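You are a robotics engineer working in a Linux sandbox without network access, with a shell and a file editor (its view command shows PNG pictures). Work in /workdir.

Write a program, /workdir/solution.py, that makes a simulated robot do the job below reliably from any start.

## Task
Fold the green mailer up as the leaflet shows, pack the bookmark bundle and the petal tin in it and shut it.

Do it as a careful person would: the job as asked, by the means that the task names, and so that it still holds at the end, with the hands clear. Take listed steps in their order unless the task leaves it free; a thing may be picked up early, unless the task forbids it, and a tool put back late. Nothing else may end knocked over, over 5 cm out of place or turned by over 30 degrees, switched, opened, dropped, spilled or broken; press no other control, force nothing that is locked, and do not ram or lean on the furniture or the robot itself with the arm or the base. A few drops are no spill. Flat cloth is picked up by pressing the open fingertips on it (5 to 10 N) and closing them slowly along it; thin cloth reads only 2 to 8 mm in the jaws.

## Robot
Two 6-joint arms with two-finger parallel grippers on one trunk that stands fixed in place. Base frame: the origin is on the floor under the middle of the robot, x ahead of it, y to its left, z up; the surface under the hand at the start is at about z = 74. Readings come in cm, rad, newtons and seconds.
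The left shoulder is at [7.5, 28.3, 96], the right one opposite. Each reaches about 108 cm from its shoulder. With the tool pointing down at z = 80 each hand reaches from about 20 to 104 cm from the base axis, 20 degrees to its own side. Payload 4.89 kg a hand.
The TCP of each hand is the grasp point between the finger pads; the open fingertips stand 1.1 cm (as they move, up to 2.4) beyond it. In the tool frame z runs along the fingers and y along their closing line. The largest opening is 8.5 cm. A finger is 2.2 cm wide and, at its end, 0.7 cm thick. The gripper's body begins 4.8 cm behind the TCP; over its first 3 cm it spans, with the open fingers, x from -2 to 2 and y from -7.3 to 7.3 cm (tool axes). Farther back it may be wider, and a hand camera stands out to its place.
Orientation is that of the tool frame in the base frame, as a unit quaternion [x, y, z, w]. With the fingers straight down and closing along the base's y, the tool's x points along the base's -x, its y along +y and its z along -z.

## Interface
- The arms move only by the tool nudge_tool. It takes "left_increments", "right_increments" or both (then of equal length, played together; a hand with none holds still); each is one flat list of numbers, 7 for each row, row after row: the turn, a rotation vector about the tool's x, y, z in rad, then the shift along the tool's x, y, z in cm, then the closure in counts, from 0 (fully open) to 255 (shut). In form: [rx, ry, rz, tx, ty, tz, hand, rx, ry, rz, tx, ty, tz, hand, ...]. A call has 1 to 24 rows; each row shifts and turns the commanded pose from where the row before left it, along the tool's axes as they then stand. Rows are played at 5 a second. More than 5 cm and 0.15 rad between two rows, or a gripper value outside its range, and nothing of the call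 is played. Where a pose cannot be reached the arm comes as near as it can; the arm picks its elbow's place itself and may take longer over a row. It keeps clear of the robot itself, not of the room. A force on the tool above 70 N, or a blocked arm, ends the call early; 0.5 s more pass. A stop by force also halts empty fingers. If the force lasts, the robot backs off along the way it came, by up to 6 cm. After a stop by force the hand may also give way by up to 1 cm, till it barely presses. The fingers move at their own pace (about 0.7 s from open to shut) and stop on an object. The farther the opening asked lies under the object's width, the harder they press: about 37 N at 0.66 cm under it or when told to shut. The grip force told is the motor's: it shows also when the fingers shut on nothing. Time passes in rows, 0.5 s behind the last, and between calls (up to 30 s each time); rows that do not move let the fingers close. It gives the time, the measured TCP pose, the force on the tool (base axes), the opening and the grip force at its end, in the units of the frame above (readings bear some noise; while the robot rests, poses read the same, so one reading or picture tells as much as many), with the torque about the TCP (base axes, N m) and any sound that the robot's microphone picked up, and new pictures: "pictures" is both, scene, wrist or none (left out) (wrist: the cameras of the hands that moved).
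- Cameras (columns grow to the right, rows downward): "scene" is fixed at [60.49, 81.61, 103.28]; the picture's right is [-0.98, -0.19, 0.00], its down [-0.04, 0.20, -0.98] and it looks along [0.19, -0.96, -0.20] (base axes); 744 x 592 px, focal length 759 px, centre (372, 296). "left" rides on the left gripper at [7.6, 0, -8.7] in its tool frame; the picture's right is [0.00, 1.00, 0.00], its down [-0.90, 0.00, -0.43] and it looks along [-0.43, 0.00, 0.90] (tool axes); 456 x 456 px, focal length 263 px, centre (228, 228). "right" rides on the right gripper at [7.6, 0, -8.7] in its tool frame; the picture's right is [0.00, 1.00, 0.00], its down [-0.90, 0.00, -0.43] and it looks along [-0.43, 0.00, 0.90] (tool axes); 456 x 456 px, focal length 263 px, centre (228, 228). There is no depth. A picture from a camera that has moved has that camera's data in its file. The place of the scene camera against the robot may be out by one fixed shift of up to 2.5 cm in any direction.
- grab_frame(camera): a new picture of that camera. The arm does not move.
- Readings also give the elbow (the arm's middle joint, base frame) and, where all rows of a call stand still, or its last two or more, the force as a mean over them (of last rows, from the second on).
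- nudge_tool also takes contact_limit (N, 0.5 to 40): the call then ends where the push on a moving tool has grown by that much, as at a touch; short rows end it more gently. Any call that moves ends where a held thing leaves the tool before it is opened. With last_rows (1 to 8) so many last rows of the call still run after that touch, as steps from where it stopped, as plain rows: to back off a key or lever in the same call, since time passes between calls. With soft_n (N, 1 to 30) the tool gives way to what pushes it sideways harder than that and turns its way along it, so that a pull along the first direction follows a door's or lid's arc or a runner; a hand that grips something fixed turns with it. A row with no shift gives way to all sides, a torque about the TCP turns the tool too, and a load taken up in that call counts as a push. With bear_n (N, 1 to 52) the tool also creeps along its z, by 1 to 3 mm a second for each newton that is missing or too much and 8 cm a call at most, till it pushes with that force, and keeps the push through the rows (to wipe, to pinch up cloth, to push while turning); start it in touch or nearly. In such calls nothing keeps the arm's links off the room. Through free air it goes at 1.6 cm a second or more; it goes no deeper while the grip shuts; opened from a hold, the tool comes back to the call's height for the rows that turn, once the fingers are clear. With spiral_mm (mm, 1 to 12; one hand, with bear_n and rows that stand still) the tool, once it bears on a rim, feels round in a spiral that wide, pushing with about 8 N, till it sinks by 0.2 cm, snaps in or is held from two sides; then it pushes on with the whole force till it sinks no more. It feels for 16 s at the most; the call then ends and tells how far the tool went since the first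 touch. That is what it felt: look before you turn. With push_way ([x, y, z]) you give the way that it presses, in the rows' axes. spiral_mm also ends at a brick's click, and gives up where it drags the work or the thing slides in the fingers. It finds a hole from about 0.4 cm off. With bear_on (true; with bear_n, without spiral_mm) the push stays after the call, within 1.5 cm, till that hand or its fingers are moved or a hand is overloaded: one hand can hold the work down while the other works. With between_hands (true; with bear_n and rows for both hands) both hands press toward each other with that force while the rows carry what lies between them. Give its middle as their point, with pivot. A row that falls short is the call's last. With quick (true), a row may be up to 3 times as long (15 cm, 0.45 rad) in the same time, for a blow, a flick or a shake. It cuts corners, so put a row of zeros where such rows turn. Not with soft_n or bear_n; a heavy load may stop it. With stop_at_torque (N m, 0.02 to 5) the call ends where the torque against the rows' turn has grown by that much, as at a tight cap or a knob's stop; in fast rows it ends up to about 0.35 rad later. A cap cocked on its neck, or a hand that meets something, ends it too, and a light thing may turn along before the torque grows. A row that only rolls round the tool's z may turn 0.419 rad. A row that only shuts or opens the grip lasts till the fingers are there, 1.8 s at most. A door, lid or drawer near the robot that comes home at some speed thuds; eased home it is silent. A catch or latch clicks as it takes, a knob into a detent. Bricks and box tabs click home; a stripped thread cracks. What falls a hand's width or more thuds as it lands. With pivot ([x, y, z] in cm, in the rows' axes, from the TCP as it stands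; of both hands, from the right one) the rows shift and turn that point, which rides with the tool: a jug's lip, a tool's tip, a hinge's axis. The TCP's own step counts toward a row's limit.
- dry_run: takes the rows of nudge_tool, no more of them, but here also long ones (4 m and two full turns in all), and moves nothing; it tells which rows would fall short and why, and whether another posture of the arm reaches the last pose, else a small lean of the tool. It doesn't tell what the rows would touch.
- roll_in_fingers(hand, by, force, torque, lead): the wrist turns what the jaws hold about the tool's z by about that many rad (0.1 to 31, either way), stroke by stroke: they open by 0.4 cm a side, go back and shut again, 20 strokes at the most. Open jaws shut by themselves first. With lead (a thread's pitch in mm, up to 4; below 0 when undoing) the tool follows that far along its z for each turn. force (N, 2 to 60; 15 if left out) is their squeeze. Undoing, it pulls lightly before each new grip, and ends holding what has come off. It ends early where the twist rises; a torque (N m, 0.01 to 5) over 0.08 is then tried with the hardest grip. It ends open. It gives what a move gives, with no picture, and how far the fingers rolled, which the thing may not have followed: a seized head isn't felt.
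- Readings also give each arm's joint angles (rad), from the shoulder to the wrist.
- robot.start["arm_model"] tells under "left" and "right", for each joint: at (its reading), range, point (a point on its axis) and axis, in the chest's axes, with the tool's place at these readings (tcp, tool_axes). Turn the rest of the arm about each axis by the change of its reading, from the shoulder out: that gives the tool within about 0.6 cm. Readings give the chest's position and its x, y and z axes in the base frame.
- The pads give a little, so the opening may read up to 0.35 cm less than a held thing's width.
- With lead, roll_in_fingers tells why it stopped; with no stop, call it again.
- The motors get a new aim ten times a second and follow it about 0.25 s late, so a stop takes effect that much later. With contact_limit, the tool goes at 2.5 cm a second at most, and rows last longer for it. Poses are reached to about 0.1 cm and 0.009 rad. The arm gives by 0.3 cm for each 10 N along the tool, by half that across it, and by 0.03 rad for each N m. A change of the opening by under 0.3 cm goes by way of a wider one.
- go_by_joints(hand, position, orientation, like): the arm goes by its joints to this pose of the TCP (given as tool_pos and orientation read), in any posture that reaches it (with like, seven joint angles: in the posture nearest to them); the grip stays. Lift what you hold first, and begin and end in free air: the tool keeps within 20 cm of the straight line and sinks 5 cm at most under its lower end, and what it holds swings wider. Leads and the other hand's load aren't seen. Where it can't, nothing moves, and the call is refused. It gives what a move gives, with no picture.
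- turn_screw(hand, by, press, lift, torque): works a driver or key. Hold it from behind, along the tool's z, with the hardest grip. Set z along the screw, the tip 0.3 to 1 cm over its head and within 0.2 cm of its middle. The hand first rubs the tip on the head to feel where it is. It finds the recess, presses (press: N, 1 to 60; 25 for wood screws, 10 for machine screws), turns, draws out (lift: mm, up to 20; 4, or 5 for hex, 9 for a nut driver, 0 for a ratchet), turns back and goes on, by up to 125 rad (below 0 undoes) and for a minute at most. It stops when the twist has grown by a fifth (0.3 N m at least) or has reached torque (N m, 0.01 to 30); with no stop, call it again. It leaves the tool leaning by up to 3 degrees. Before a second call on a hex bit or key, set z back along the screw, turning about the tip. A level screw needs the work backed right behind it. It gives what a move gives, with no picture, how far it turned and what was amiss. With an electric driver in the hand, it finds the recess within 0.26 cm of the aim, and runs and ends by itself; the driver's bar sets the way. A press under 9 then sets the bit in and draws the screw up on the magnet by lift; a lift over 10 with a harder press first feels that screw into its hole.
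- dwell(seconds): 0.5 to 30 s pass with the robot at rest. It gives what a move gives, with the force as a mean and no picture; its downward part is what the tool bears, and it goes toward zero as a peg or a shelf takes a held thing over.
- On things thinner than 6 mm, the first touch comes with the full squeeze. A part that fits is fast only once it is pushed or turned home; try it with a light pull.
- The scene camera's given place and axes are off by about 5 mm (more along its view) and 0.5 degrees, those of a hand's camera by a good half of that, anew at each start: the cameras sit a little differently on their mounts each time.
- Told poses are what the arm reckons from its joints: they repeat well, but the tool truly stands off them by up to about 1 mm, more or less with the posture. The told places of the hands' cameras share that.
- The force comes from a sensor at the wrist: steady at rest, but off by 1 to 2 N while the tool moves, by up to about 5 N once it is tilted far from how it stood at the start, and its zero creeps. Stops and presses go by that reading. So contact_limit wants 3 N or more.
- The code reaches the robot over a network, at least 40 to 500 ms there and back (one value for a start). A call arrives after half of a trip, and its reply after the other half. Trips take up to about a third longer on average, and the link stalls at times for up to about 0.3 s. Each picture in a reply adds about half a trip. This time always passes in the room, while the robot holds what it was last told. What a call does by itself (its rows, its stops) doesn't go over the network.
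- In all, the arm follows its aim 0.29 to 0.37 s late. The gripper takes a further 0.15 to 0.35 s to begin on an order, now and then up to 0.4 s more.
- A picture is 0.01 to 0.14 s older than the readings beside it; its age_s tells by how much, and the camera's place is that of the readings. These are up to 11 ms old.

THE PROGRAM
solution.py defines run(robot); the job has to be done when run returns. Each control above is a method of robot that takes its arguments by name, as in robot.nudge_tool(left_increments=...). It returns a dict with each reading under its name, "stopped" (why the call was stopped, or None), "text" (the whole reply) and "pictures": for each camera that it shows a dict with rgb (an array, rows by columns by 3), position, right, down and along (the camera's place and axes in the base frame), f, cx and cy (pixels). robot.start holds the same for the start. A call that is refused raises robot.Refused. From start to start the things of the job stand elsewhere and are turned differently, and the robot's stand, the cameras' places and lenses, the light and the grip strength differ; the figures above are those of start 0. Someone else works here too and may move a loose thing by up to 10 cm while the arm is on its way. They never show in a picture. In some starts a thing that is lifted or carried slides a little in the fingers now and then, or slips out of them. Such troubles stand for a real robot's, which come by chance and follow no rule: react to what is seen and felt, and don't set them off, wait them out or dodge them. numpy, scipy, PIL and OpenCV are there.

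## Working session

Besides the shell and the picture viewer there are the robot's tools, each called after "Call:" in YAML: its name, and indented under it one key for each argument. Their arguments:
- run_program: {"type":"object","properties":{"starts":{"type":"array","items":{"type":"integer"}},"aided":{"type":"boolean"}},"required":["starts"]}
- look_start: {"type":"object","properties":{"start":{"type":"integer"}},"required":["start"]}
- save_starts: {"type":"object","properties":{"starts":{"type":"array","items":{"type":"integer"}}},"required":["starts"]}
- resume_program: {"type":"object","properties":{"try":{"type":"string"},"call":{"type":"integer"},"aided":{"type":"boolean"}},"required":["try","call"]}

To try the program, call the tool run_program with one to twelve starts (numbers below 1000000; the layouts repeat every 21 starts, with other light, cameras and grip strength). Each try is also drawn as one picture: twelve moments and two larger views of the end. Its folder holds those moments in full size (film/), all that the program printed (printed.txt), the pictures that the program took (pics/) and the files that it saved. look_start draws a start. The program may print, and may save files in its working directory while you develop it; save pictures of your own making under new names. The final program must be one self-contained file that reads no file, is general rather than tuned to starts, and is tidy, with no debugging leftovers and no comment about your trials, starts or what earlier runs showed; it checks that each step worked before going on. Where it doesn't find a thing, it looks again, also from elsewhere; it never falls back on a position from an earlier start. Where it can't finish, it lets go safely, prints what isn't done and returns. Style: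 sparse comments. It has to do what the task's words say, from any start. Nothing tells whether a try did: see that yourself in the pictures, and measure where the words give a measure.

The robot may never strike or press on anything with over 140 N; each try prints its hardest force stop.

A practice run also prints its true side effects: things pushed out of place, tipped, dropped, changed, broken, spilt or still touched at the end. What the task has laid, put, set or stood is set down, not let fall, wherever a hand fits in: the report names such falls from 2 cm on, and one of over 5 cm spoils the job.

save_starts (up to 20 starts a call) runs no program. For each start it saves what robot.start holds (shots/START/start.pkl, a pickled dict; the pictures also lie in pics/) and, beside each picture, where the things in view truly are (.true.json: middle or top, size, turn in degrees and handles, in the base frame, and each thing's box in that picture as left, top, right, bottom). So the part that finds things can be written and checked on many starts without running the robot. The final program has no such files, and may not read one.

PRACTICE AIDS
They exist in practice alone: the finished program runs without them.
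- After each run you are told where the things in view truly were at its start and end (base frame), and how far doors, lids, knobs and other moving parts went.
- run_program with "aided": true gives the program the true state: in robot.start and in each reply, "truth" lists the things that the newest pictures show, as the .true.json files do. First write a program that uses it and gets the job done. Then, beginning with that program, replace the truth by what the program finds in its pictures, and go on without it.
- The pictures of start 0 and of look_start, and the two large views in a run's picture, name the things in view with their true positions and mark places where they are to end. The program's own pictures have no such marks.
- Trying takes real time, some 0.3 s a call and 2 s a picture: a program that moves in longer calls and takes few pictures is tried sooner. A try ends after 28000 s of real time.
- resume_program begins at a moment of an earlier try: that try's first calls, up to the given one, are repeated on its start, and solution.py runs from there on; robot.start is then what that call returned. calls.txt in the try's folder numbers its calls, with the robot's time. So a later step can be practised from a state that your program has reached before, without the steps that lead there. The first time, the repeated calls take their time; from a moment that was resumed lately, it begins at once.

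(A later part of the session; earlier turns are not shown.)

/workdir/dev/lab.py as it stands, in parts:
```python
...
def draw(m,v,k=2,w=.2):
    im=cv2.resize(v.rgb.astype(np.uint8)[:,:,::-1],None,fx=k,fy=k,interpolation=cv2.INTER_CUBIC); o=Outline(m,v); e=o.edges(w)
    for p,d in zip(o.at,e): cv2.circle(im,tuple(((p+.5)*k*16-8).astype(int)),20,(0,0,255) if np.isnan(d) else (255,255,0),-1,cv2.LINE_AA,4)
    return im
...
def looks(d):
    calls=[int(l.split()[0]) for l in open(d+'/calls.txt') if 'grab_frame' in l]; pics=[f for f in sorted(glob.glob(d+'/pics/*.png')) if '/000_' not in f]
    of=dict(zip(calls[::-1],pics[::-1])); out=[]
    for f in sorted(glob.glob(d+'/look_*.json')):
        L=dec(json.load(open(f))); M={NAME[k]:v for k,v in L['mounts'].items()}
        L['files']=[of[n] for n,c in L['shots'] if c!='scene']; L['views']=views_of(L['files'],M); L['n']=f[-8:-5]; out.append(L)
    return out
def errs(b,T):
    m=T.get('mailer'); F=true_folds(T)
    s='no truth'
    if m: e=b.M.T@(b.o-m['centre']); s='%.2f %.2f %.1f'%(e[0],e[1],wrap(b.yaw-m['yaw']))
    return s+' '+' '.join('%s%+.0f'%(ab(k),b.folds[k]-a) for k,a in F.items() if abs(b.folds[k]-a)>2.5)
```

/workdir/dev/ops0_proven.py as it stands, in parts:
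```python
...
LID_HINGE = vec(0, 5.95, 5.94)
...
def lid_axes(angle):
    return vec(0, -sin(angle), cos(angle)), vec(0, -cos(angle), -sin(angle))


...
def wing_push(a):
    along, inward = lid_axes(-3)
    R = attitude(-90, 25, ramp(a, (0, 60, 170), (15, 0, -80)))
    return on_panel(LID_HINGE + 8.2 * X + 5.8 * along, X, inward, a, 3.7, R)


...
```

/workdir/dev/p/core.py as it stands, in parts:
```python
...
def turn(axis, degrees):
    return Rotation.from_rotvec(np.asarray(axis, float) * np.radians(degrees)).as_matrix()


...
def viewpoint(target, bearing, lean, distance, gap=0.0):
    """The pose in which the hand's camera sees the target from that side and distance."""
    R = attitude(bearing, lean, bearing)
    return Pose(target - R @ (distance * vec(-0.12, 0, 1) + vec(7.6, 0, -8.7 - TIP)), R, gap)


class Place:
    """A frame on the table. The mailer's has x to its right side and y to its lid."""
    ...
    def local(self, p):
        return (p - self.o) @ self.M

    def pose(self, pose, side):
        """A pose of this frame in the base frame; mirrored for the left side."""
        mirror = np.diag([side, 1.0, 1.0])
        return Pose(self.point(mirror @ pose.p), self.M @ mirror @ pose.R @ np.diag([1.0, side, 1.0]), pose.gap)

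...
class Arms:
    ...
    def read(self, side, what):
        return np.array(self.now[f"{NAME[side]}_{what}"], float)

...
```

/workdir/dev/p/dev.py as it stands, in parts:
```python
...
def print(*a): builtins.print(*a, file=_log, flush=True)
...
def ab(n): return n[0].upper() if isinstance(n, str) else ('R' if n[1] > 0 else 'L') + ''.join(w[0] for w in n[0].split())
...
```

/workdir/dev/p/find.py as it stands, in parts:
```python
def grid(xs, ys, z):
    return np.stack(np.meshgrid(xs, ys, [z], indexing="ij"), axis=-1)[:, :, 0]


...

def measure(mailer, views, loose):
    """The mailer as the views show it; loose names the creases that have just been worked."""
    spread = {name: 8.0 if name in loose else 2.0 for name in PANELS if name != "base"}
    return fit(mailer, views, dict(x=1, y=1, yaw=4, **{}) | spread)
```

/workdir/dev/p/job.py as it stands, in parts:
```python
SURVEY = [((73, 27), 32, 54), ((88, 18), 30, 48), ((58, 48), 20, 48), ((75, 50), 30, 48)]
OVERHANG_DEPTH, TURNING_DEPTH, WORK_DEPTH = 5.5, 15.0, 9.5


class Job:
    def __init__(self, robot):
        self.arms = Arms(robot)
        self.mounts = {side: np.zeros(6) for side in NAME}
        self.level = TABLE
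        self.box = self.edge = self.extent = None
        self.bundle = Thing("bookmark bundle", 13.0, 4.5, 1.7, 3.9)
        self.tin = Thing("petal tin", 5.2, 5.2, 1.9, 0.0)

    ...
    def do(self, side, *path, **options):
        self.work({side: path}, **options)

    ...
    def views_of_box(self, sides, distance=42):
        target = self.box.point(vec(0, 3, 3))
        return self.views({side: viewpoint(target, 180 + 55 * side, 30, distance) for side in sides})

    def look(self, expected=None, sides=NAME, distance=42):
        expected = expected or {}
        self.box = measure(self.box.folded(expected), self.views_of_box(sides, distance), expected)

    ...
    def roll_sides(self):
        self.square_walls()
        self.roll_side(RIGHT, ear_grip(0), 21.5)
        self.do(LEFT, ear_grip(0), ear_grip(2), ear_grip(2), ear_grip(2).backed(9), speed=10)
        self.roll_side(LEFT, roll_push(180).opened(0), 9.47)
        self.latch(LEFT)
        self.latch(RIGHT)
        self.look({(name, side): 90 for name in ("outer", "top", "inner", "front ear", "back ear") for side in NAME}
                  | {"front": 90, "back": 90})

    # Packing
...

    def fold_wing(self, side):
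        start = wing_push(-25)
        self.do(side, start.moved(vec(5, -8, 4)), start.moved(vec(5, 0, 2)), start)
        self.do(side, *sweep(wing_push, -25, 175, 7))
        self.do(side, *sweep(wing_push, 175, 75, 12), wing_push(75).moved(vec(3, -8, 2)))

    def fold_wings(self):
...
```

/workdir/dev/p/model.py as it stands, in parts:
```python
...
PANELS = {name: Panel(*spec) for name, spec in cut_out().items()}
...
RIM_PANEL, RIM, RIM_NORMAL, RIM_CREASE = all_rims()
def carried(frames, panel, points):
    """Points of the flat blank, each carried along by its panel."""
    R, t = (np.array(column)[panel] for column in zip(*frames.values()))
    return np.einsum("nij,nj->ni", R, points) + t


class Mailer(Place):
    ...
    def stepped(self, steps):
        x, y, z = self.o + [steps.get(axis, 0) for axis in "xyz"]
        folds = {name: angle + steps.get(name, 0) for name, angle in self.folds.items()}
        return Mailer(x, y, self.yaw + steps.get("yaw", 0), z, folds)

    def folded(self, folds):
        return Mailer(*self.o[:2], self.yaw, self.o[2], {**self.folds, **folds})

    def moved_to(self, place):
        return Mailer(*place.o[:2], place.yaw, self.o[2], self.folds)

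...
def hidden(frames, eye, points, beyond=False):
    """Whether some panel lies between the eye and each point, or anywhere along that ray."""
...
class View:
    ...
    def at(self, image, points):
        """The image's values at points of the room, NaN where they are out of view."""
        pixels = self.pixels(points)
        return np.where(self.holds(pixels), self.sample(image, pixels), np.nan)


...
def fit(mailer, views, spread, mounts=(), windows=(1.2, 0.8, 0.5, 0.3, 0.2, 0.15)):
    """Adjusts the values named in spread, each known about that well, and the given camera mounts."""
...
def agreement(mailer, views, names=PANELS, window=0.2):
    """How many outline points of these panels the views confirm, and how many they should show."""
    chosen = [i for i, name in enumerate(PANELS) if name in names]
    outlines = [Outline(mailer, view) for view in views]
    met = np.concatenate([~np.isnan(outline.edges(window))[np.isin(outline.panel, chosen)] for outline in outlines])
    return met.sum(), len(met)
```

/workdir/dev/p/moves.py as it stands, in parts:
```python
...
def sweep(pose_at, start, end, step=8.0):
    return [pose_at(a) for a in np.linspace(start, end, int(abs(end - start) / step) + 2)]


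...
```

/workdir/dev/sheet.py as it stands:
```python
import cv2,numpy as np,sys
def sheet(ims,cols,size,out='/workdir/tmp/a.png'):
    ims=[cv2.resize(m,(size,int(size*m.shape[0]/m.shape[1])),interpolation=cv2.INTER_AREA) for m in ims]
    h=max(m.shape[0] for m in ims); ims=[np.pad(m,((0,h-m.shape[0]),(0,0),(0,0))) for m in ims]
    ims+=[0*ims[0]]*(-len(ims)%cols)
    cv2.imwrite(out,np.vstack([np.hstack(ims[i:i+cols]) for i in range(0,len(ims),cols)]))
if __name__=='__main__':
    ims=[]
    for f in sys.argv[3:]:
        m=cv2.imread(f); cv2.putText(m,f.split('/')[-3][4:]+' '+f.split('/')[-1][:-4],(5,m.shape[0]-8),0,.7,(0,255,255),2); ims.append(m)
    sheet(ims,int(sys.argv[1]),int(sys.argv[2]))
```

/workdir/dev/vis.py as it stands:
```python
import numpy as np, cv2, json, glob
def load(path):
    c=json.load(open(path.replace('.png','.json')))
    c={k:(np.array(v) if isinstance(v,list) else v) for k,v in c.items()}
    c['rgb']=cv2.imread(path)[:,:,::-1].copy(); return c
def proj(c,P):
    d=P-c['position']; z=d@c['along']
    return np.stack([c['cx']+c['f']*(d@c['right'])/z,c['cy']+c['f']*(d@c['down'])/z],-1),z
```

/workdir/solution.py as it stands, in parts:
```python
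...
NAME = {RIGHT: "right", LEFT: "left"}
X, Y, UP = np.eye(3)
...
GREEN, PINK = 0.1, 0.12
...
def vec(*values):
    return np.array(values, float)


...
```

View /workdir/runs/037_start34/film.png

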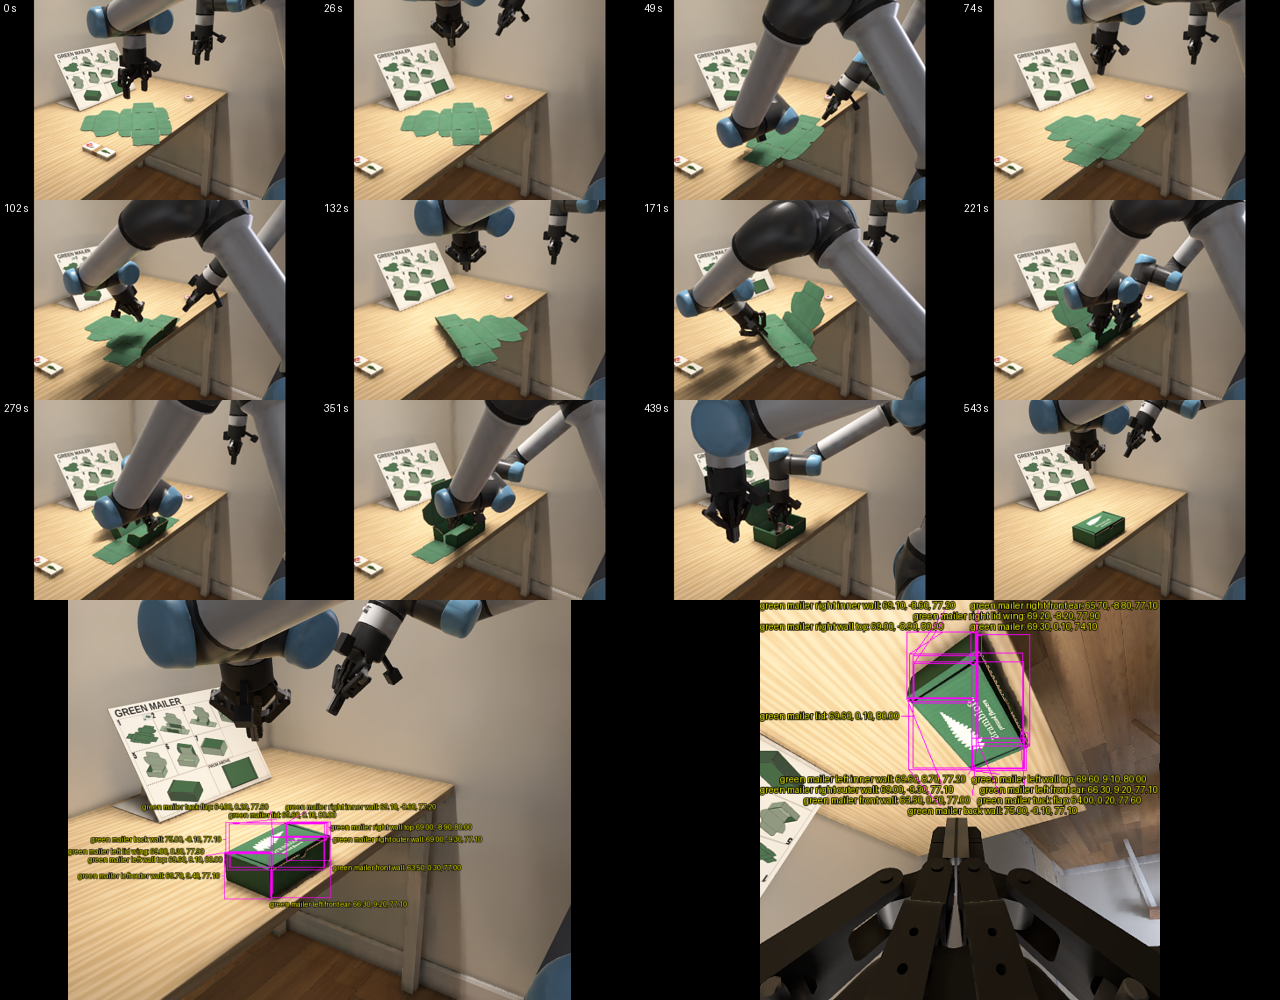

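```bash
cd /workdir; python3 - <<'EOF'
s=open('dev/p/find.py').read()
i=s.index('def measure(')
s=s[:i]+'''def relocate(mailer, views):
    """The mailer, folded as it is, where it best covers the green round its last place."""
    frames, shifts = mailer.frames(), grid(np.arange(-12, 12.1), np.arange(-12, 12.1), 0).reshape(-1, 1, 3)
    inside, outside = (carried(frames, RIM_PANEL, RIM + k * RIM_NORMAL)[::5] for k in (-0.7, 1.2))
    found = []
    for swing in range(-30, 31, 5):
        likeness = 0
        for view in views:
            for points, sign in ((inside, 1), (outside[~hidden(frames, view.eye, outside, True)], -1)):
                green = view.at(view.green, (points - mailer.o) @ turn(UP, swing).T + mailer.o + shifts)
                likeness += sign * np.nan_to_num(np.sign(green - GREEN)).mean(axis=1)
        found.append((likeness.max(), *shifts[likeness.argmax(), 0, :2], swing))
    _, x, y, swing = max(found)
    return mailer.stepped(dict(x=x, y=y, yaw=swing))


def measure(mailer, views, loose, fast=()):
    """The mailer as the views show it. The creases in loose have just been worked, those in fast are locked."""
    def merit(guess, window=0.2):
        met, due = agreement(guess, views, window=window)
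        return met - 0.3 * due

    spread = {name: 8.0 if name in loose else 2.0 for name in list(PANELS)[1:] if name not in fast}
    spread |= dict(x=1, y=1, yaw=4)
    best = fit(mailer, views, spread)
    if not confirmed(best, views):
        best = max(best, fit(relocate(mailer, views), views, spread), key=merit)
    for name in PANELS:
        if name in spread and not confirmed(best, views, [name]):
            guess = max((best.folded({name: angle}) for angle in range(-10, 121, 6)), key=lambda guess: merit(guess, 0.4))
            guess = fit(guess, views, spread | {name: 8.0}, windows=(0.5, 0.3, 0.2, 0.15))
            best = guess if merit(guess) > merit(best) + 6 else best
    return best


def confirmed(mailer, views, names=PANELS):
    met, due = agreement(mailer, views, names)
    return met >= 0.55 * due
'''
open('dev/p/find.py','w').write(s)
EOF
cat > tmp/t3.py <<'EOF'
exec(open('/workdir/dev/lab.py').read())
LAT={(n,s):a for s in NAME for n,a in (('outer',90),('top',81),('inner',98),('front ear',90),('back ear',90))}
LL=looks(sys.argv[1]); ims=[]; lat=False
for L in LL:
    ex=(L['args'] or [None])[0] or {}
    if L['name']=='roll_sides': ex=ex|LAT|dict(front=88,back=88)
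    b0=L['before'].folded(ex|(LAT if lat else {}))
    if len(sys.argv)>2: b0=b0.stepped(dict(x=6,y=-7,yaw=12))
    t=time.time(); b=L['fit']=measure(b0,L['views'],ex,LAT if lat else ())
    print(L['n'],L['name'],errs(b,L['truth']),'%d/%d'%agreement(b,L['views']),' '.join('%s=%.0f'%(ab(k),b.folds[k]) for k in('front','back','lid','tuck')),'%.1fs'%(time.time()-t), 'weak:',[ab(n)+'%d/%d'%agreement(b,L['views'],[n]) for n in PANELS if not confirmed(b,L['views'],[n])])
    lat|=L['name']=='roll_sides'
EOF
python3 tmp/t3.py runs/037_start34; python3 tmp/t3.py runs/037_start34 1 | cut -c1-100
```

```text
055 raise_front -0.12 -0.04 0.1  617/645 F=74 B=-0 L=1 T=0 2.2s weak: ['B0/2', 'Ro9/18']
064 tow 0.14 -0.12 -0.1  549/604 F=71 B=-0 L=1 T=0 2.1s weak: ['B2/4']
077 raise_back 0.20 -0.08 -0.1  587/644 F=57 B=65 L=1 T=2 4.9s weak: ['B0/11', 'L3/7']
086 tow -0.12 0.06 -0.4  496/526 F=57 B=63 L=-0 T=-0 1.0s weak: []
100 turn_ears_of -0.06 -0.05 -0.4  568/612 F=75 B=57 L=0 T=-0 2.3s weak: ['B2/4']
114 turn_ears_of -0.09 0.03 0.5  627/713 F=75 B=57 L=-1 T=0 2.3s weak: ['B2/4']
134 square_walls -0.11 -0.07 -0.1  215/316 F=87 B=86 L=1 T=0 3.1s weak: ['B2/10', 'T1/8', 'Lfe4/26', 'Lo3/7']
163 roll_sides -0.21 0.10 0.1  424/590 F=85 B=84 L=1 T=1 7.8s weak: ['B6/20', 'Rfe2/15', 'Rbe3/11', 'Lfe4/26', 'Lbe8/20', 'Lo22/61']
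177 pack -0.14 -0.04 -0.5  448/591 F=87 B=84 L=1 T=1 1.8s weak: ['B6/20', 'Rfe5/15', 'Rbe5/13', 'Lfe3/14', 'Lbe6/14']
190 pack -0.14 -0.02 -0.5  464/582 F=86 B=84 L=1 T=1 1.8s weak: ['B6/20', 'Rfe5/16', 'Rbe5/11', 'Lfe5/16', 'Lbe4/10']
212 fold_wings -0.15 -0.37 -0.3  462/623 F=90 B=89 L=-1 T=41 3.0s weak: ['B0/4', 'L2/10']
224 shut_lid -0.21 -0.19 -0.0 L-5 386/543 F=88 B=89 L=85 T=86 3.9s weak: ['B2/8', 'Rfe0/4', 'Rw0/1', 'Lfe1/7', 'Lw0/1', 'Lo15/54']
055 raise_front -0.12 -0.04 0.1  616/645 F=74 B=-0 L=1 T=0 2.9s weak: ['B0/2', 'Ro9/18']
064 tow 0.14 -0.12 -0.1  549/604 F=71 B=-0 L=1 T=0 3.2s weak: ['B2/4']
077 raise_back 0.20 -0.08 -0.1  585/642 F=57 B=65 L=1 T=2 6.1s weak: ['B0/11', 'L3/7']
086 tow -0.12 0.06 -0.4  494/526 F=57 B=63 L=-0 T=-0 2.5s weak: []
100 turn_ears_of -0.06 -0.05 -0.4  568/612 F=75 B=57 L=0 T=-0 3.8s weak: ['B2/4']
114 turn_ears_of -0.08 0.03 0.5  627/713 F=75 B=57 L=-1 T=0 3.9s weak: ['B2/4']
134 square_walls -0.11 -0.08 -0.1 Lbe+3 215/316 F=87 B=86 L=1 T=0 3.5s weak: ['B2/10', 'T1/8', 'Lfe4
163 roll_sides -0.21 0.11 0.1  421/589 F=85 B=84 L=1 T=1 8.2s weak: ['B6/20', 'Rfe2/15', 'Rbe3/11', 
177 pack -0.14 -0.04 -0.5  449/594 F=87 B=83 L=1 T=1 3.1s weak: ['B6/20', 'Rfe5/15', 'Rbe6/15', 'Lfe
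190 pack -0.24 0.49 -0.6  334/522 F=81 B=87 L=-2 T=-1 4.6s weak: ['B4/18', 'Rfe2/32', 'Rbe1/3', 'Lfe
212 fold_wings 0.02 1.03 -0.2 T-9 Rw+4 333/687 F=104 B=94 L=0 T=31 5.5s weak: ['F97/268', 'B0/4', 'L
224 shut_lid -0.21 1.44 0.3  257/557 F=110 B=104 L=89 T=87 4.5s weak: ['F49/184', 'B0/6', 'Ro26/60',
```

```bash
cd /workdir; cat > tmp/t4.py <<'EOF'
exec(open('/workdir/dev/lab.py').read())
LAT={(n,s):a for s in NAME for n,a in (('outer',90),('top',81),('inner',98),('front ear',90),('back ear',90))}
LL=looks('runs/037_start34'); ims=[]
for L in LL[8:]:
    ex=(L['args'] or [None])[0] or {}
    m=L['truth']['mailer']; print(m, sorted(L['truth']))
    b=L['before'].folded(ex|LAT|dict(front=88,back=88)).moved_to(Place(*m['centre'][:2],m['yaw'],74))
    b=fit(b,L['views'],{n:4 for n in ('front','back','lid','tuck',('wing',1),('wing',-1))})
    print(L['n'],errs(b,L['truth']),'%d/%d'%agreement(b,L['views']),' '.join('%s=%.0f'%(ab(k),b.folds[k]) for k in('front','back','lid','tuck')))
    if L['n']=='212': ims+=[draw(b,v,4)[100:1000,450:1400] for v in L['views']]
sheet(ims,2,780)
EOF
python3 tmp/t4.py | cut -c1-700
```

```text
{'name': 'green mailer', 'centre': [68.8, 0.2, 74.1], 'size': [18.6, 11.3, 0.3], 'yaw': -91.0, 'tilt': 0, 'foot_top_z': [74.0, 74.3]} ['bookmark bundle', 'inside', 'left front ear', 'left inner wall', 'left lid wing', 'left outer wall', 'left wall top', 'lid', 'mailer', 'petal tin', 'right front ear', 'right inner wall', 'right lid wing', 'right outer wall', 'right wall top', 'tuck flap']
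177 0.00 0.00 0.0  422/598 F=86 B=83 L=2 T=1
{'name': 'green mailer', 'centre': [68.8, 0.2, 74.1], 'size': [18.6, 11.3, 0.3], 'yaw': -91.0, 'tilt': 0, 'foot_top_z': [74.0, 74.3]} ['bookmark bundle', 'inside', 'left front ear', 'left inner wall', 'left lid wing', 'left outer wall', 'left wall top', 'lid', 'mailer', 'petal tin', 'right front ear', 'right inner wall', 'right lid wing', 'right outer wall', 'right wall top', 'tuck flap']
190 0.00 0.00 0.0  427/587 F=86 B=83 L=1 T=1
{'name': 'green mailer', 'centre': [69.1, 0.1, 74.1], 'size': [18.6, 11.3, 0.3], 'yaw': -91.0, 'tilt': 0, 'foot_top_z': [74.0, 74.3]} ['bookmark bundle', 'inside', 'left front ear', 'left inner wall', 'left lid wing', 'left outer wall', 'left wall top', 'lid', 'mailer', 'petal tin', 'right front ear', 'right inner wall', 'right lid wing', 'right outer wall', 'right wall top', 'tuck flap']
212 0.00 0.00 0.0 Rw+3 456/621 F=86 B=91 L=-3 T=41
{'name': 'green mailer', 'centre': [69.3, 0.1, 74.1], 'size': [18.6, 11.3, 0.3], 'yaw': -92.0, 'tilt': 0, 'foot_top_z': [74.0, 74.3]} ['bookmark bundle', 'inside', 'left front ear', 'left inner wall', 'left lid wing', 'left outer wall', 'left wall top', 'lid', 'mailer', 'petal tin', 'right back ear', 'right front ear', 'right inner wall', 'right lid wing', 'right outer wall', 'right wall top']
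224 0.00 0.00 0.0  355/458 F=86 B=90 L=91 T=87
```

View /workdir/tmp/a.png

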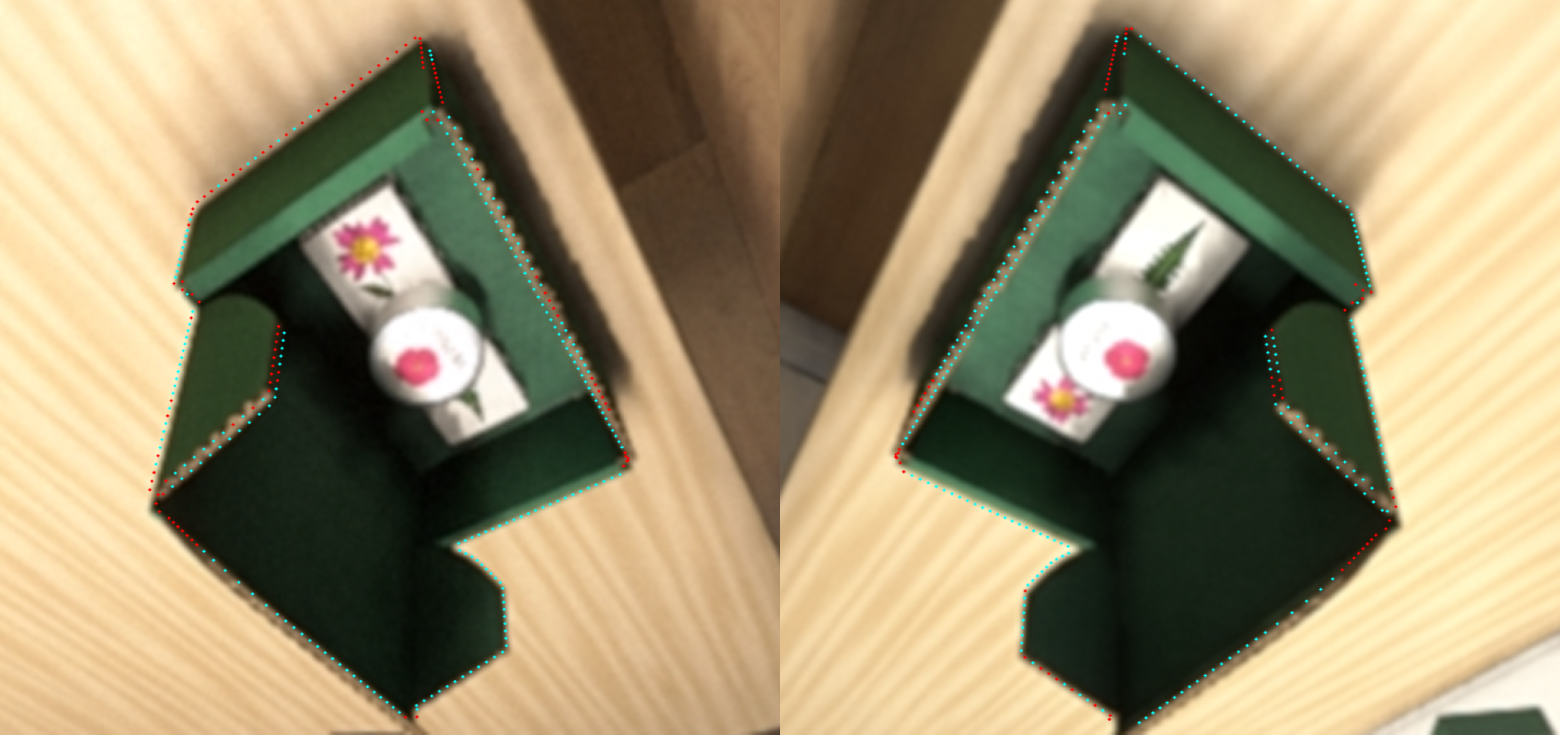

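```bash
cd /workdir; python3 - <<'EOF'
s=open('dev/p/find.py').read()
i=s.index('def measure(')
s=s[:i]+'''def confirmed(mailer, views, names=PANELS):
    met, due = agreement(mailer, views, names)
    return met >= 0.55 * due


def measure(mailer, views, loose, fast=()):
    """The mailer as the views show it. The creases in loose have just been worked, those in fast are locked."""
    def merit(guess, window=0.2):
        met, due = agreement(guess, views, window=window)
        return met - 0.3 * due

    def fitted(guess, loose, windows):
        rough = dict(x=1, y=1, yaw=4) | {name: 8.0 for name in loose if name not in fast}
        return fit(fit(guess, views, rough, windows=windows), views, spread | rough, windows=(0.4, 0.3, 0.2, 0.15))

    spread = {name: 2.0 for name in list(PANELS)[1:] if name not in fast}
    best = max((fitted(guess, loose, (1.2, 0.8, 0.5)) for guess in (mailer, relocate(mailer, views))), key=merit)
    for name in spread:
        if not confirmed(best, views, [name]):
            guess = max((best.folded({name: angle}) for angle in range(-10, 121, 6)), key=lambda guess: merit(guess, 0.4))
            if abs(guess.folds[name] - best.folds[name]) > 5:
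                guess = fitted(guess, [name], (0.5,))
                best = guess if merit(guess) > merit(best) + 6 else best
    return best
'''
open('dev/p/find.py','w').write(s)
EOF
python3 tmp/t3.py runs/037_start34 | cut -c1-90; python3 tmp/t3.py runs/037_start34 1 | cut -c1-90 | tail -6
```

```text
055 raise_front -0.12 -0.04 0.1  616/645 F=74 B=-0 L=1 T=0 3.4s weak: ['B0/2', 'Ro9/18']
064 tow 0.14 -0.12 -0.1  549/604 F=71 B=-0 L=1 T=0 3.3s weak: ['B2/4']
077 raise_back 0.20 -0.08 -0.1  587/644 F=57 B=65 L=1 T=2 5.3s weak: ['B0/11', 'L3/7']
086 tow -0.12 0.06 -0.4  495/526 F=57 B=63 L=-0 T=-0 2.4s weak: []
100 turn_ears_of -0.06 -0.05 -0.4  566/610 F=75 B=57 L=0 T=-0 3.5s weak: ['B2/4']
114 turn_ears_of -0.09 0.02 0.5  626/711 F=75 B=57 L=-1 T=0 3.4s weak: ['B2/4']
134 square_walls -0.10 -0.08 -0.1  218/313 F=87 B=86 L=1 T=0 3.5s weak: ['B2/10', 'T1/8', 
163 roll_sides -0.21 0.11 0.1  425/590 F=85 B=84 L=1 T=1 6.4s weak: ['B6/20', 'Rfe2/15', '
177 pack -0.22 0.08 -0.6  317/606 F=91 B=84 L=1 T=0 2.8s weak: ['F32/224', 'B6/20', 'Rbe4/
190 pack -0.15 -0.01 -0.5  437/570 F=87 B=84 L=0 T=0 2.0s weak: ['B6/20', 'Rfe4/15', 'Lfe5
212 fold_wings -0.20 -0.32 -0.2  448/615 F=89 B=88 L=-1 T=41 2.8s weak: ['B0/4', 'L2/10', 
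224 shut_lid -0.21 -0.22 -0.0  318/443 F=89 B=88 L=90 T=87 2.0s weak: ['B2/8', 'Rfe0/4', '
134 square_walls -0.10 -0.08 -0.1  220/315 F=87 B=86 L=1 T=0 2.9s weak: ['B2/10', 'T1/8', 
163 roll_sides -0.21 0.11 0.1  423/590 F=85 B=84 L=1 T=1 6.7s weak: ['B6/20', 'Rfe2/15', '
177 pack -0.22 0.08 -0.6  318/606 F=91 B=84 L=1 T=0 2.6s weak: ['F32/224', 'B6/20', 'Rbe4/
190 pack -0.24 0.97 -0.4 Lw+3 308/645 F=105 B=89 L=-2 T=-2 3.8s weak: ['F94/268', 'B0/16',
212 fold_wings 0.02 1.02 -0.2 L+9 T-15 Rw+5 309/673 F=104 B=90 L=8 T=25 4.6s weak: ['F96/2
224 shut_lid -0.21 1.02 0.2  301/635 F=103 B=100 L=91 T=87 3.1s weak: ['F84/268', 'B1/14',
```

```bash
cd /workdir; cat > tmp/t4.py <<'EOF'
exec(open('/workdir/dev/lab.py').read())
LAT={(n,s):a for s in NAME for n,a in (('outer',90),('top',81),('inner',98),('front ear',90),('back ear',90))}
LL=looks('runs/037_start34'); ims=[]
for L in LL[5:]:
    ex=(L['args'] or [None])[0] or {}
    m=L['truth']['mailer']
    b=L['before'].folded(ex|(LAT|dict(front=87,back=87) if L['n']>'150' else {})).stepped(dict(x=6.3,y=-7.4,yaw=12))
    b=relocate(b,L['views']); print(L['n'],errs(b,L['truth']))
    if L['n'] in('190','212'):
        v=L['views'][0]; ims.append(np.dstack([(v.green>GREEN)*255]*3).astype(np.uint8))
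sheet(ims,2,600)
EOF
python3 tmp/t4.py | cut -c1-700
```

```text
114 0.34 0.26 2.7 
134 -0.88 0.09 -2.9 
163 -0.54 0.75 2.0 
177 0.41 0.69 2.0 
190 -0.59 0.31 2.0 
212 0.32 0.99 2.0 
224 -0.55 0.21 2.8 
```

View /workdir/tmp/a.png

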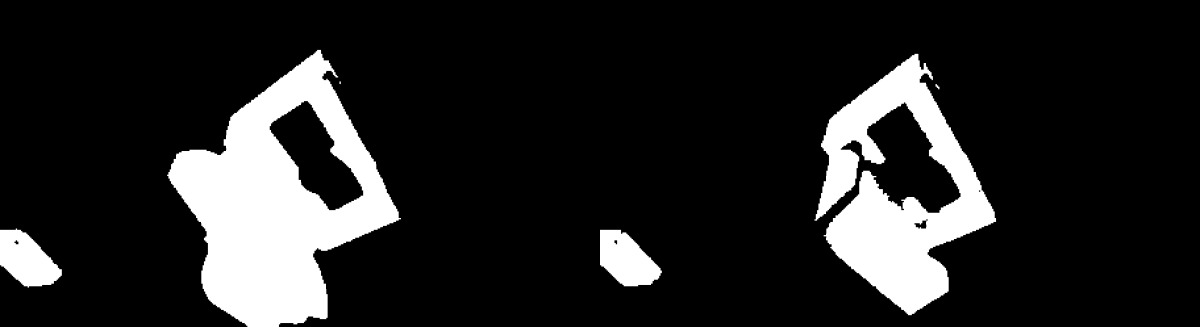

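```bash
cd /workdir; python3 - <<'EOF'
s=open('dev/p/find.py').read()
i=s.index('def relocate('); j=s.index('def confirmed(')
s=s[:i]+'''def relocate(mailer, views, step):
    """The mailer, folded as it is, where it best covers the green within twelve steps of its place."""
    frames, shifts = mailer.frames(), step * grid(np.arange(-12, 13), np.arange(-12, 13), 0).reshape(-1, 1, 3)
    inside, outside = (carried(frames, RIM_PANEL, RIM + k * RIM_NORMAL)[::4] for k in (-0.3 - step / 2, 0.6 + step / 2))
    probes = [(view, inside, 1) for view in views]
    probes += [(view, outside[~hidden(frames, view.eye, outside, True)], -1) for view in views]
    found = []
    for swing in step * np.arange(-30, 31, 5):
        likeness = 0
        for view, points, sign in probes:
            green = view.at(view.green, (points - mailer.o) @ turn(UP, swing).T + mailer.o + shifts)
            likeness += sign * np.nan_to_num(np.sign(green - GREEN)).sum(axis=1) / max(len(points), 1)
        found.append((likeness.max(), *shifts[likeness.argmax(), 0, :2], swing))
    _, x, y, swing = max(found)
    return mailer.stepped(dict(x=x, y=y, yaw=swing))


'''+s[j:]
i=s.index('    spread = {name: 2.0 for')
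s=s[:i]+'''    spread = {name: 2.0 for name in list(PANELS)[1:] if name not in fast}
    moved = relocate(relocate(mailer, views, 1.0), views, 0.2)
    best = max(fitted(mailer, loose, (1.2, 0.8, 0.5)), fitted(moved, loose, (0.5,)), key=merit)
    for name in spread:
        if not confirmed(best, views, [name]):
            angles = [*range(-10, 121, 6), *best.folds[name] + np.arange(-9, 10, 2)]
            guess = max((best.folded({name: angle}) for angle in angles), key=lambda guess: merit(guess, 0.3))
            if merit(guess, 0.3) > merit(best, 0.3) + 4:
                best = max(best, fitted(guess, [name], (0.3,)), key=merit)
    return best
'''
open('dev/p/find.py','w').write(s)
EOF
sed -i 's/b=relocate(b,L\[.views.\]);/b=relocate(relocate(b,L["views"],1),L["views"],.2);/' tmp/t4.py; python3 tmp/t4.py;  python3 tmp/t3.py runs/037_start34 | cut -c1-90; python3 tmp/t3.py runs/037_start34 1 | cut -c1-90 | tail -6
```

```text
114 -0.07 0.27 -0.3 
134 -0.69 0.53 -0.9 
163 -0.17 0.54 0.0 
177 -0.22 0.49 -1.0 
190 -0.01 0.50 0.0 
212 -0.11 0.60 0.0 
224 -0.15 -0.20 -0.2 
055 raise_front -0.12 -0.04 0.1  616/645 F=74 B=-0 L=1 T=0 4.1s weak: ['B0/2', 'Ro9/18']
064 tow 0.14 -0.12 -0.1  549/604 F=71 B=-0 L=1 T=0 3.7s weak: ['B2/4']
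077 raise_back 0.20 -0.08 -0.1  587/644 F=57 B=65 L=1 T=2 5.7s weak: ['B0/11', 'L3/7']
086 tow -0.12 0.06 -0.4  495/526 F=57 B=63 L=-0 T=-0 2.8s weak: []
100 turn_ears_of -0.06 -0.05 -0.4  566/610 F=75 B=57 L=0 T=-0 3.8s weak: ['B2/4']
114 turn_ears_of -0.09 0.02 0.5  627/713 F=75 B=57 L=-1 T=0 3.6s weak: ['B2/4']
134 square_walls -0.10 -0.08 -0.1  218/313 F=87 B=86 L=1 T=0 3.4s weak: ['B2/10', 'T1/8', 
163 roll_sides -0.21 0.11 0.1  425/590 F=85 B=84 L=1 T=1 8.6s weak: ['B6/20', 'Rfe2/15', '
177 pack -0.23 0.12 -0.6  402/535 F=85 B=84 L=1 T=0 5.2s weak: ['B6/20', 'Rfe3/15', 'Lfe4/
190 pack -0.15 -0.01 -0.5  437/570 F=87 B=84 L=0 T=0 3.2s weak: ['B6/20', 'Rfe4/15', 'Lfe5
212 fold_wings -0.21 -0.25 -0.2  447/609 F=89 B=89 L=-1 T=41 4.1s weak: ['B0/4', 'L1/10', 
224 shut_lid -0.21 -0.18 -0.0  323/443 F=88 B=89 L=90 T=87 3.2s weak: ['B2/8', 'Rfe0/4', '
134 square_walls -0.10 -0.07 -0.1  218/313 F=87 B=86 L=1 T=0 3.2s weak: ['B2/10', 'T1/8', 
163 roll_sides -0.21 0.11 0.1  420/589 F=85 B=84 L=1 T=1 8.1s weak: ['B6/20', 'Rfe2/15', '
177 pack -0.23 0.12 -0.6  402/535 F=85 B=84 L=1 T=0 4.3s weak: ['B6/20', 'Rfe3/15', 'Lfe4/
190 pack -0.20 0.05 -0.5  443/574 F=86 B=84 L=1 T=1 4.1s weak: ['B5/20', 'Rfe4/15', 'Rbe3/
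212 fold_wings -0.21 -0.25 -0.2  447/609 F=89 B=89 L=-1 T=41 4.0s weak: ['B0/4', 'L1/10', 
224 shut_lid -0.21 -0.18 -0.0  323/443 F=88 B=89 L=91 T=87 4.5s weak: ['B2/8', 'Rfe0/4', '
```

```bash
cd /workdir; python3 - <<'EOF'
s=open('dev/p/job.py').read()
s=s.replace('''OVERHANG_DEPTH, TURNING_DEPTH, WORK_DEPTH = 5.5, 15.0, 9.5
''','''OVERHANG_DEPTH, TURNING_DEPTH, WORK_DEPTH = 5.5, 15.0, 9.5
LATCHED = {"outer": 90, "top": 81, "inner": 98, "front ear": 90, "back ear": 90}
''')
s=s.replace('''        self.box = self.edge = self.extent = None
''','''        self.box = self.edge = self.extent = None
        self.fast = {}
''')
s=s.replace('viewpoint(target, 180 + 55 * side, 30, distance)','viewpoint(target, 180 + 45 * side, 32, distance)')
s=s.replace('''self.box = measure(self.box.folded(expected), self.views_of_box(sides, distance), expected)''','''self.box = measure(self.box.folded(expected), self.views_of_box(sides, distance), expected, self.fast)''')
s=s.replace('''        self.look({(name, side): 90 for name in ("outer", "top", "inner", "front ear", "back ear") for side in NAME}
                  | {"front": 90, "back": 90})
''','''        latched = {(name, side): angle for name, angle in LATCHED.items() for side in NAME}
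        self.box = self.box.folded(latched | {"front": 86, "back": 86})
        self.look()
        self.box, self.fast = self.box.folded(latched), latched
''')
s=s.replace('''    def fold_wing(self, side):
        start = wing_push(-25)
        self.do(side, start.moved(vec(5, -8, 4)), start.moved(vec(5, 0, 2)), start)
        self.do(side, *sweep(wing_push, -25, 175, 7))
        self.do(side, *sweep(wing_push, 175, 75, 12), wing_push(75).moved(vec(3, -8, 2)))
''','''    def at_lid(self, side, r, *path, **options):
        """Like do, for poses that go by the point of the lid r from its hinge."""
        R, t = self.box.frames()["lid"]
        off = self.box.local(R @ (PANELS["lid"].corners[0] + r * Y) + t) - LID_HINGE - r * lid_axes(-3)[0]
        self.do(side, *[pose.moved(off[1] * Y) for pose in path], **options)

    def fold_wing(self, side):
        start = wing_push(-25)
        self.at_lid(side, 6, start.moved(vec(5, -8, 4)), start.moved(vec(5, 0, 2)), start)
        self.at_lid(side, 6, *sweep(wing_push, -25, 175, 7))
        self.at_lid(side, 6, *sweep(wing_push, 175, 75, 12), wing_push(75).moved(vec(3, -8, 2)))
''')
open('dev/p/job.py','w').write(s)
EOF
grep -n "LID_HINGE\|def lid_push" dev/ops0_proven.py | head; grep -n "B=" runs/03[0-5]*/log.txt | grep " T=" | tail -12 | cut -c1-220
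```

```text
217:LID_HINGE = vec(0, 5.95, 5.94)
241:    return on_panel(LID_HINGE + 8.2 * X + 5.8 * along, X, inward, a, 3.7, R)
256:    return Pose(LID_HINGE + X + LID * along + 2.0 * UP, attitude(0, 20, 0), gap).turned(turn(X, angle - 3), LID_HINGE + LID * along)
274:    front = LID_HINGE + 2 * X + LID * along + b * down - 0.15 * behind
279:def lid_push(lid):
290:    corner = LID_HINGE + LID * lid_axes(-3)[0]
```

```bash
cd /workdir; cd dev; ./mk final; python3 mock.py 3 11 13 2 2>&1 | cut -c1-150 | head -50
```

```text
   shift bookmark bundle [73.3 18.9] [82. 35.]
   blank [ 76. -12.] -50
   blank [65. -0.] -90
  call 28 raise_front:4 r low -2.5 wrist 9.3
  call 29 raise_front:5 r hands 2.9 low -2.5 wrist 9.3
  call 30 raise_front:5 r hands 2.9
  call 31 raise_front:6 r hands 2.9
  call 36 tow:4<raise_back:1 l card 0.1
  call 45 raise_back:6 l+r low -2.6
  call 46 raise_back:7 r low -0.4
  call 49 raise_back:9 l low 0.3
  call 54 tow:4<raise_back:12 l card 0.1
  call 63 turn_ears_of:5<turn_ears:2 l card 0.1
  call 75 turn_ears_of:5<turn_ears:2 r card 0.1
  call 88 square_walls:6<roll_sides:1 r wrist 9.9 sing 0.25
  call 89 square_walls:9<roll_sides:1 r sing 0.24
  call 90 square_walls:9<roll_sides:1 r low 0.7 sing 0.24
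  call 91 square_walls:9<roll_sides:1 r low 0.4 wrist 9.9 sing 0.24
  call 92 square_walls:9<roll_sides:1 r low 0.2 wrist 9.7 sing 0.24
  call 93 square_walls:9<roll_sides:1 r low -0.1 wrist 9.4 sing 0.24
  call 98 square_walls:16<roll_sides:1 r sing 0.25
  call 155 at_lid:4<fold_wing:2<fold_wings:3 r card 1.9
  call 173 press:1<shut_lid:2 r card 1.2
  call 175 shut_lid:3 l card 0.0
layout 13 calls 181 time 487
   shift bookmark bundle [100.7  21.5] [91. 35.]
   shift petal tin [ 75.  -39.1] [ 75. -43.]
   blank [82. -6.] 145
   blank [80.  5.] 178
   blank [74.  2.] -117
   blank [70.  0.] -90
  call 46 raise_front:4 r low -2.5 wrist 9.1
  call 47 raise_front:5 r hands 2.9 low -2.5 wrist 9.1
  call 48 raise_front:5 r hands 2.9
  call 49 raise_front:6 r hands 2.9
  call 54 tow:4<raise_back:1 l card 0.1
  call 63 raise_back:6 l+r low -2.6
  call 64 raise_back:7 r low -0.4
  call 67 raise_back:9 l low 0.3
  call 72 tow:4<raise_back:12 l card 0.1
  call 81 turn_ears_of:5<turn_ears:2 l card 0.1
  call 93 turn_ears_of:5<turn_ears:2 r card 0.1
  call 106 square_walls:6<roll_sides:1 r wrist 9.9 sing 0.25
  call 107 square_walls:9<roll_sides:1 r sing 0.24
  call 108 square_walls:9<roll_sides:1 r low 0.7 sing 0.24
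  call 109 square_walls:9<roll_sides:1 r low 0.4 wrist 9.9 sing 0.24
  call 110 square_walls:9<roll_sides:1 r low 0.2 wrist 9.7 sing 0.24
  call 111 square_walls:9<roll_sides:1 r low -0.1 wrist 9.4 sing 0.24
  call 116 square_walls:16<roll_sides:1 r sing 0.24
  call 173 at_lid:4<fold_wing:2<fold_wings:3 r card 1.9
```

```bash
cd /workdir/dev; ./mk ""; cat > logs <<'EOF'
#!/bin/bash
# logs run [grep] [width]
for d in /workdir/runs/$1*/; do echo "== $(basename $d)"; cat $d/log.txt | sed -E 's/  +/ /g; s/\[ /[/g; s/ \]/]/g; s/-0\. /0 /g; s/\. / /g; s/\.\]/]/g; s/Rfe=9[01] //; s/Lfe=9[01] //; s/ Ro=90 Rt=8[01] Ri=9[89]/ R-ok/; s/ Lo=90 Lt=8[01] Li=9[89]/ L-ok/; s/ 0\.[01] (-?[0-9]+) t0 \|/ \1/; s/look //; s/array//g' | grep -v DONE | grep -E "${2:-.}" | cut -c1-${3:-170}; done
EOF
chmod +x logs
```

```text
(no output)
```

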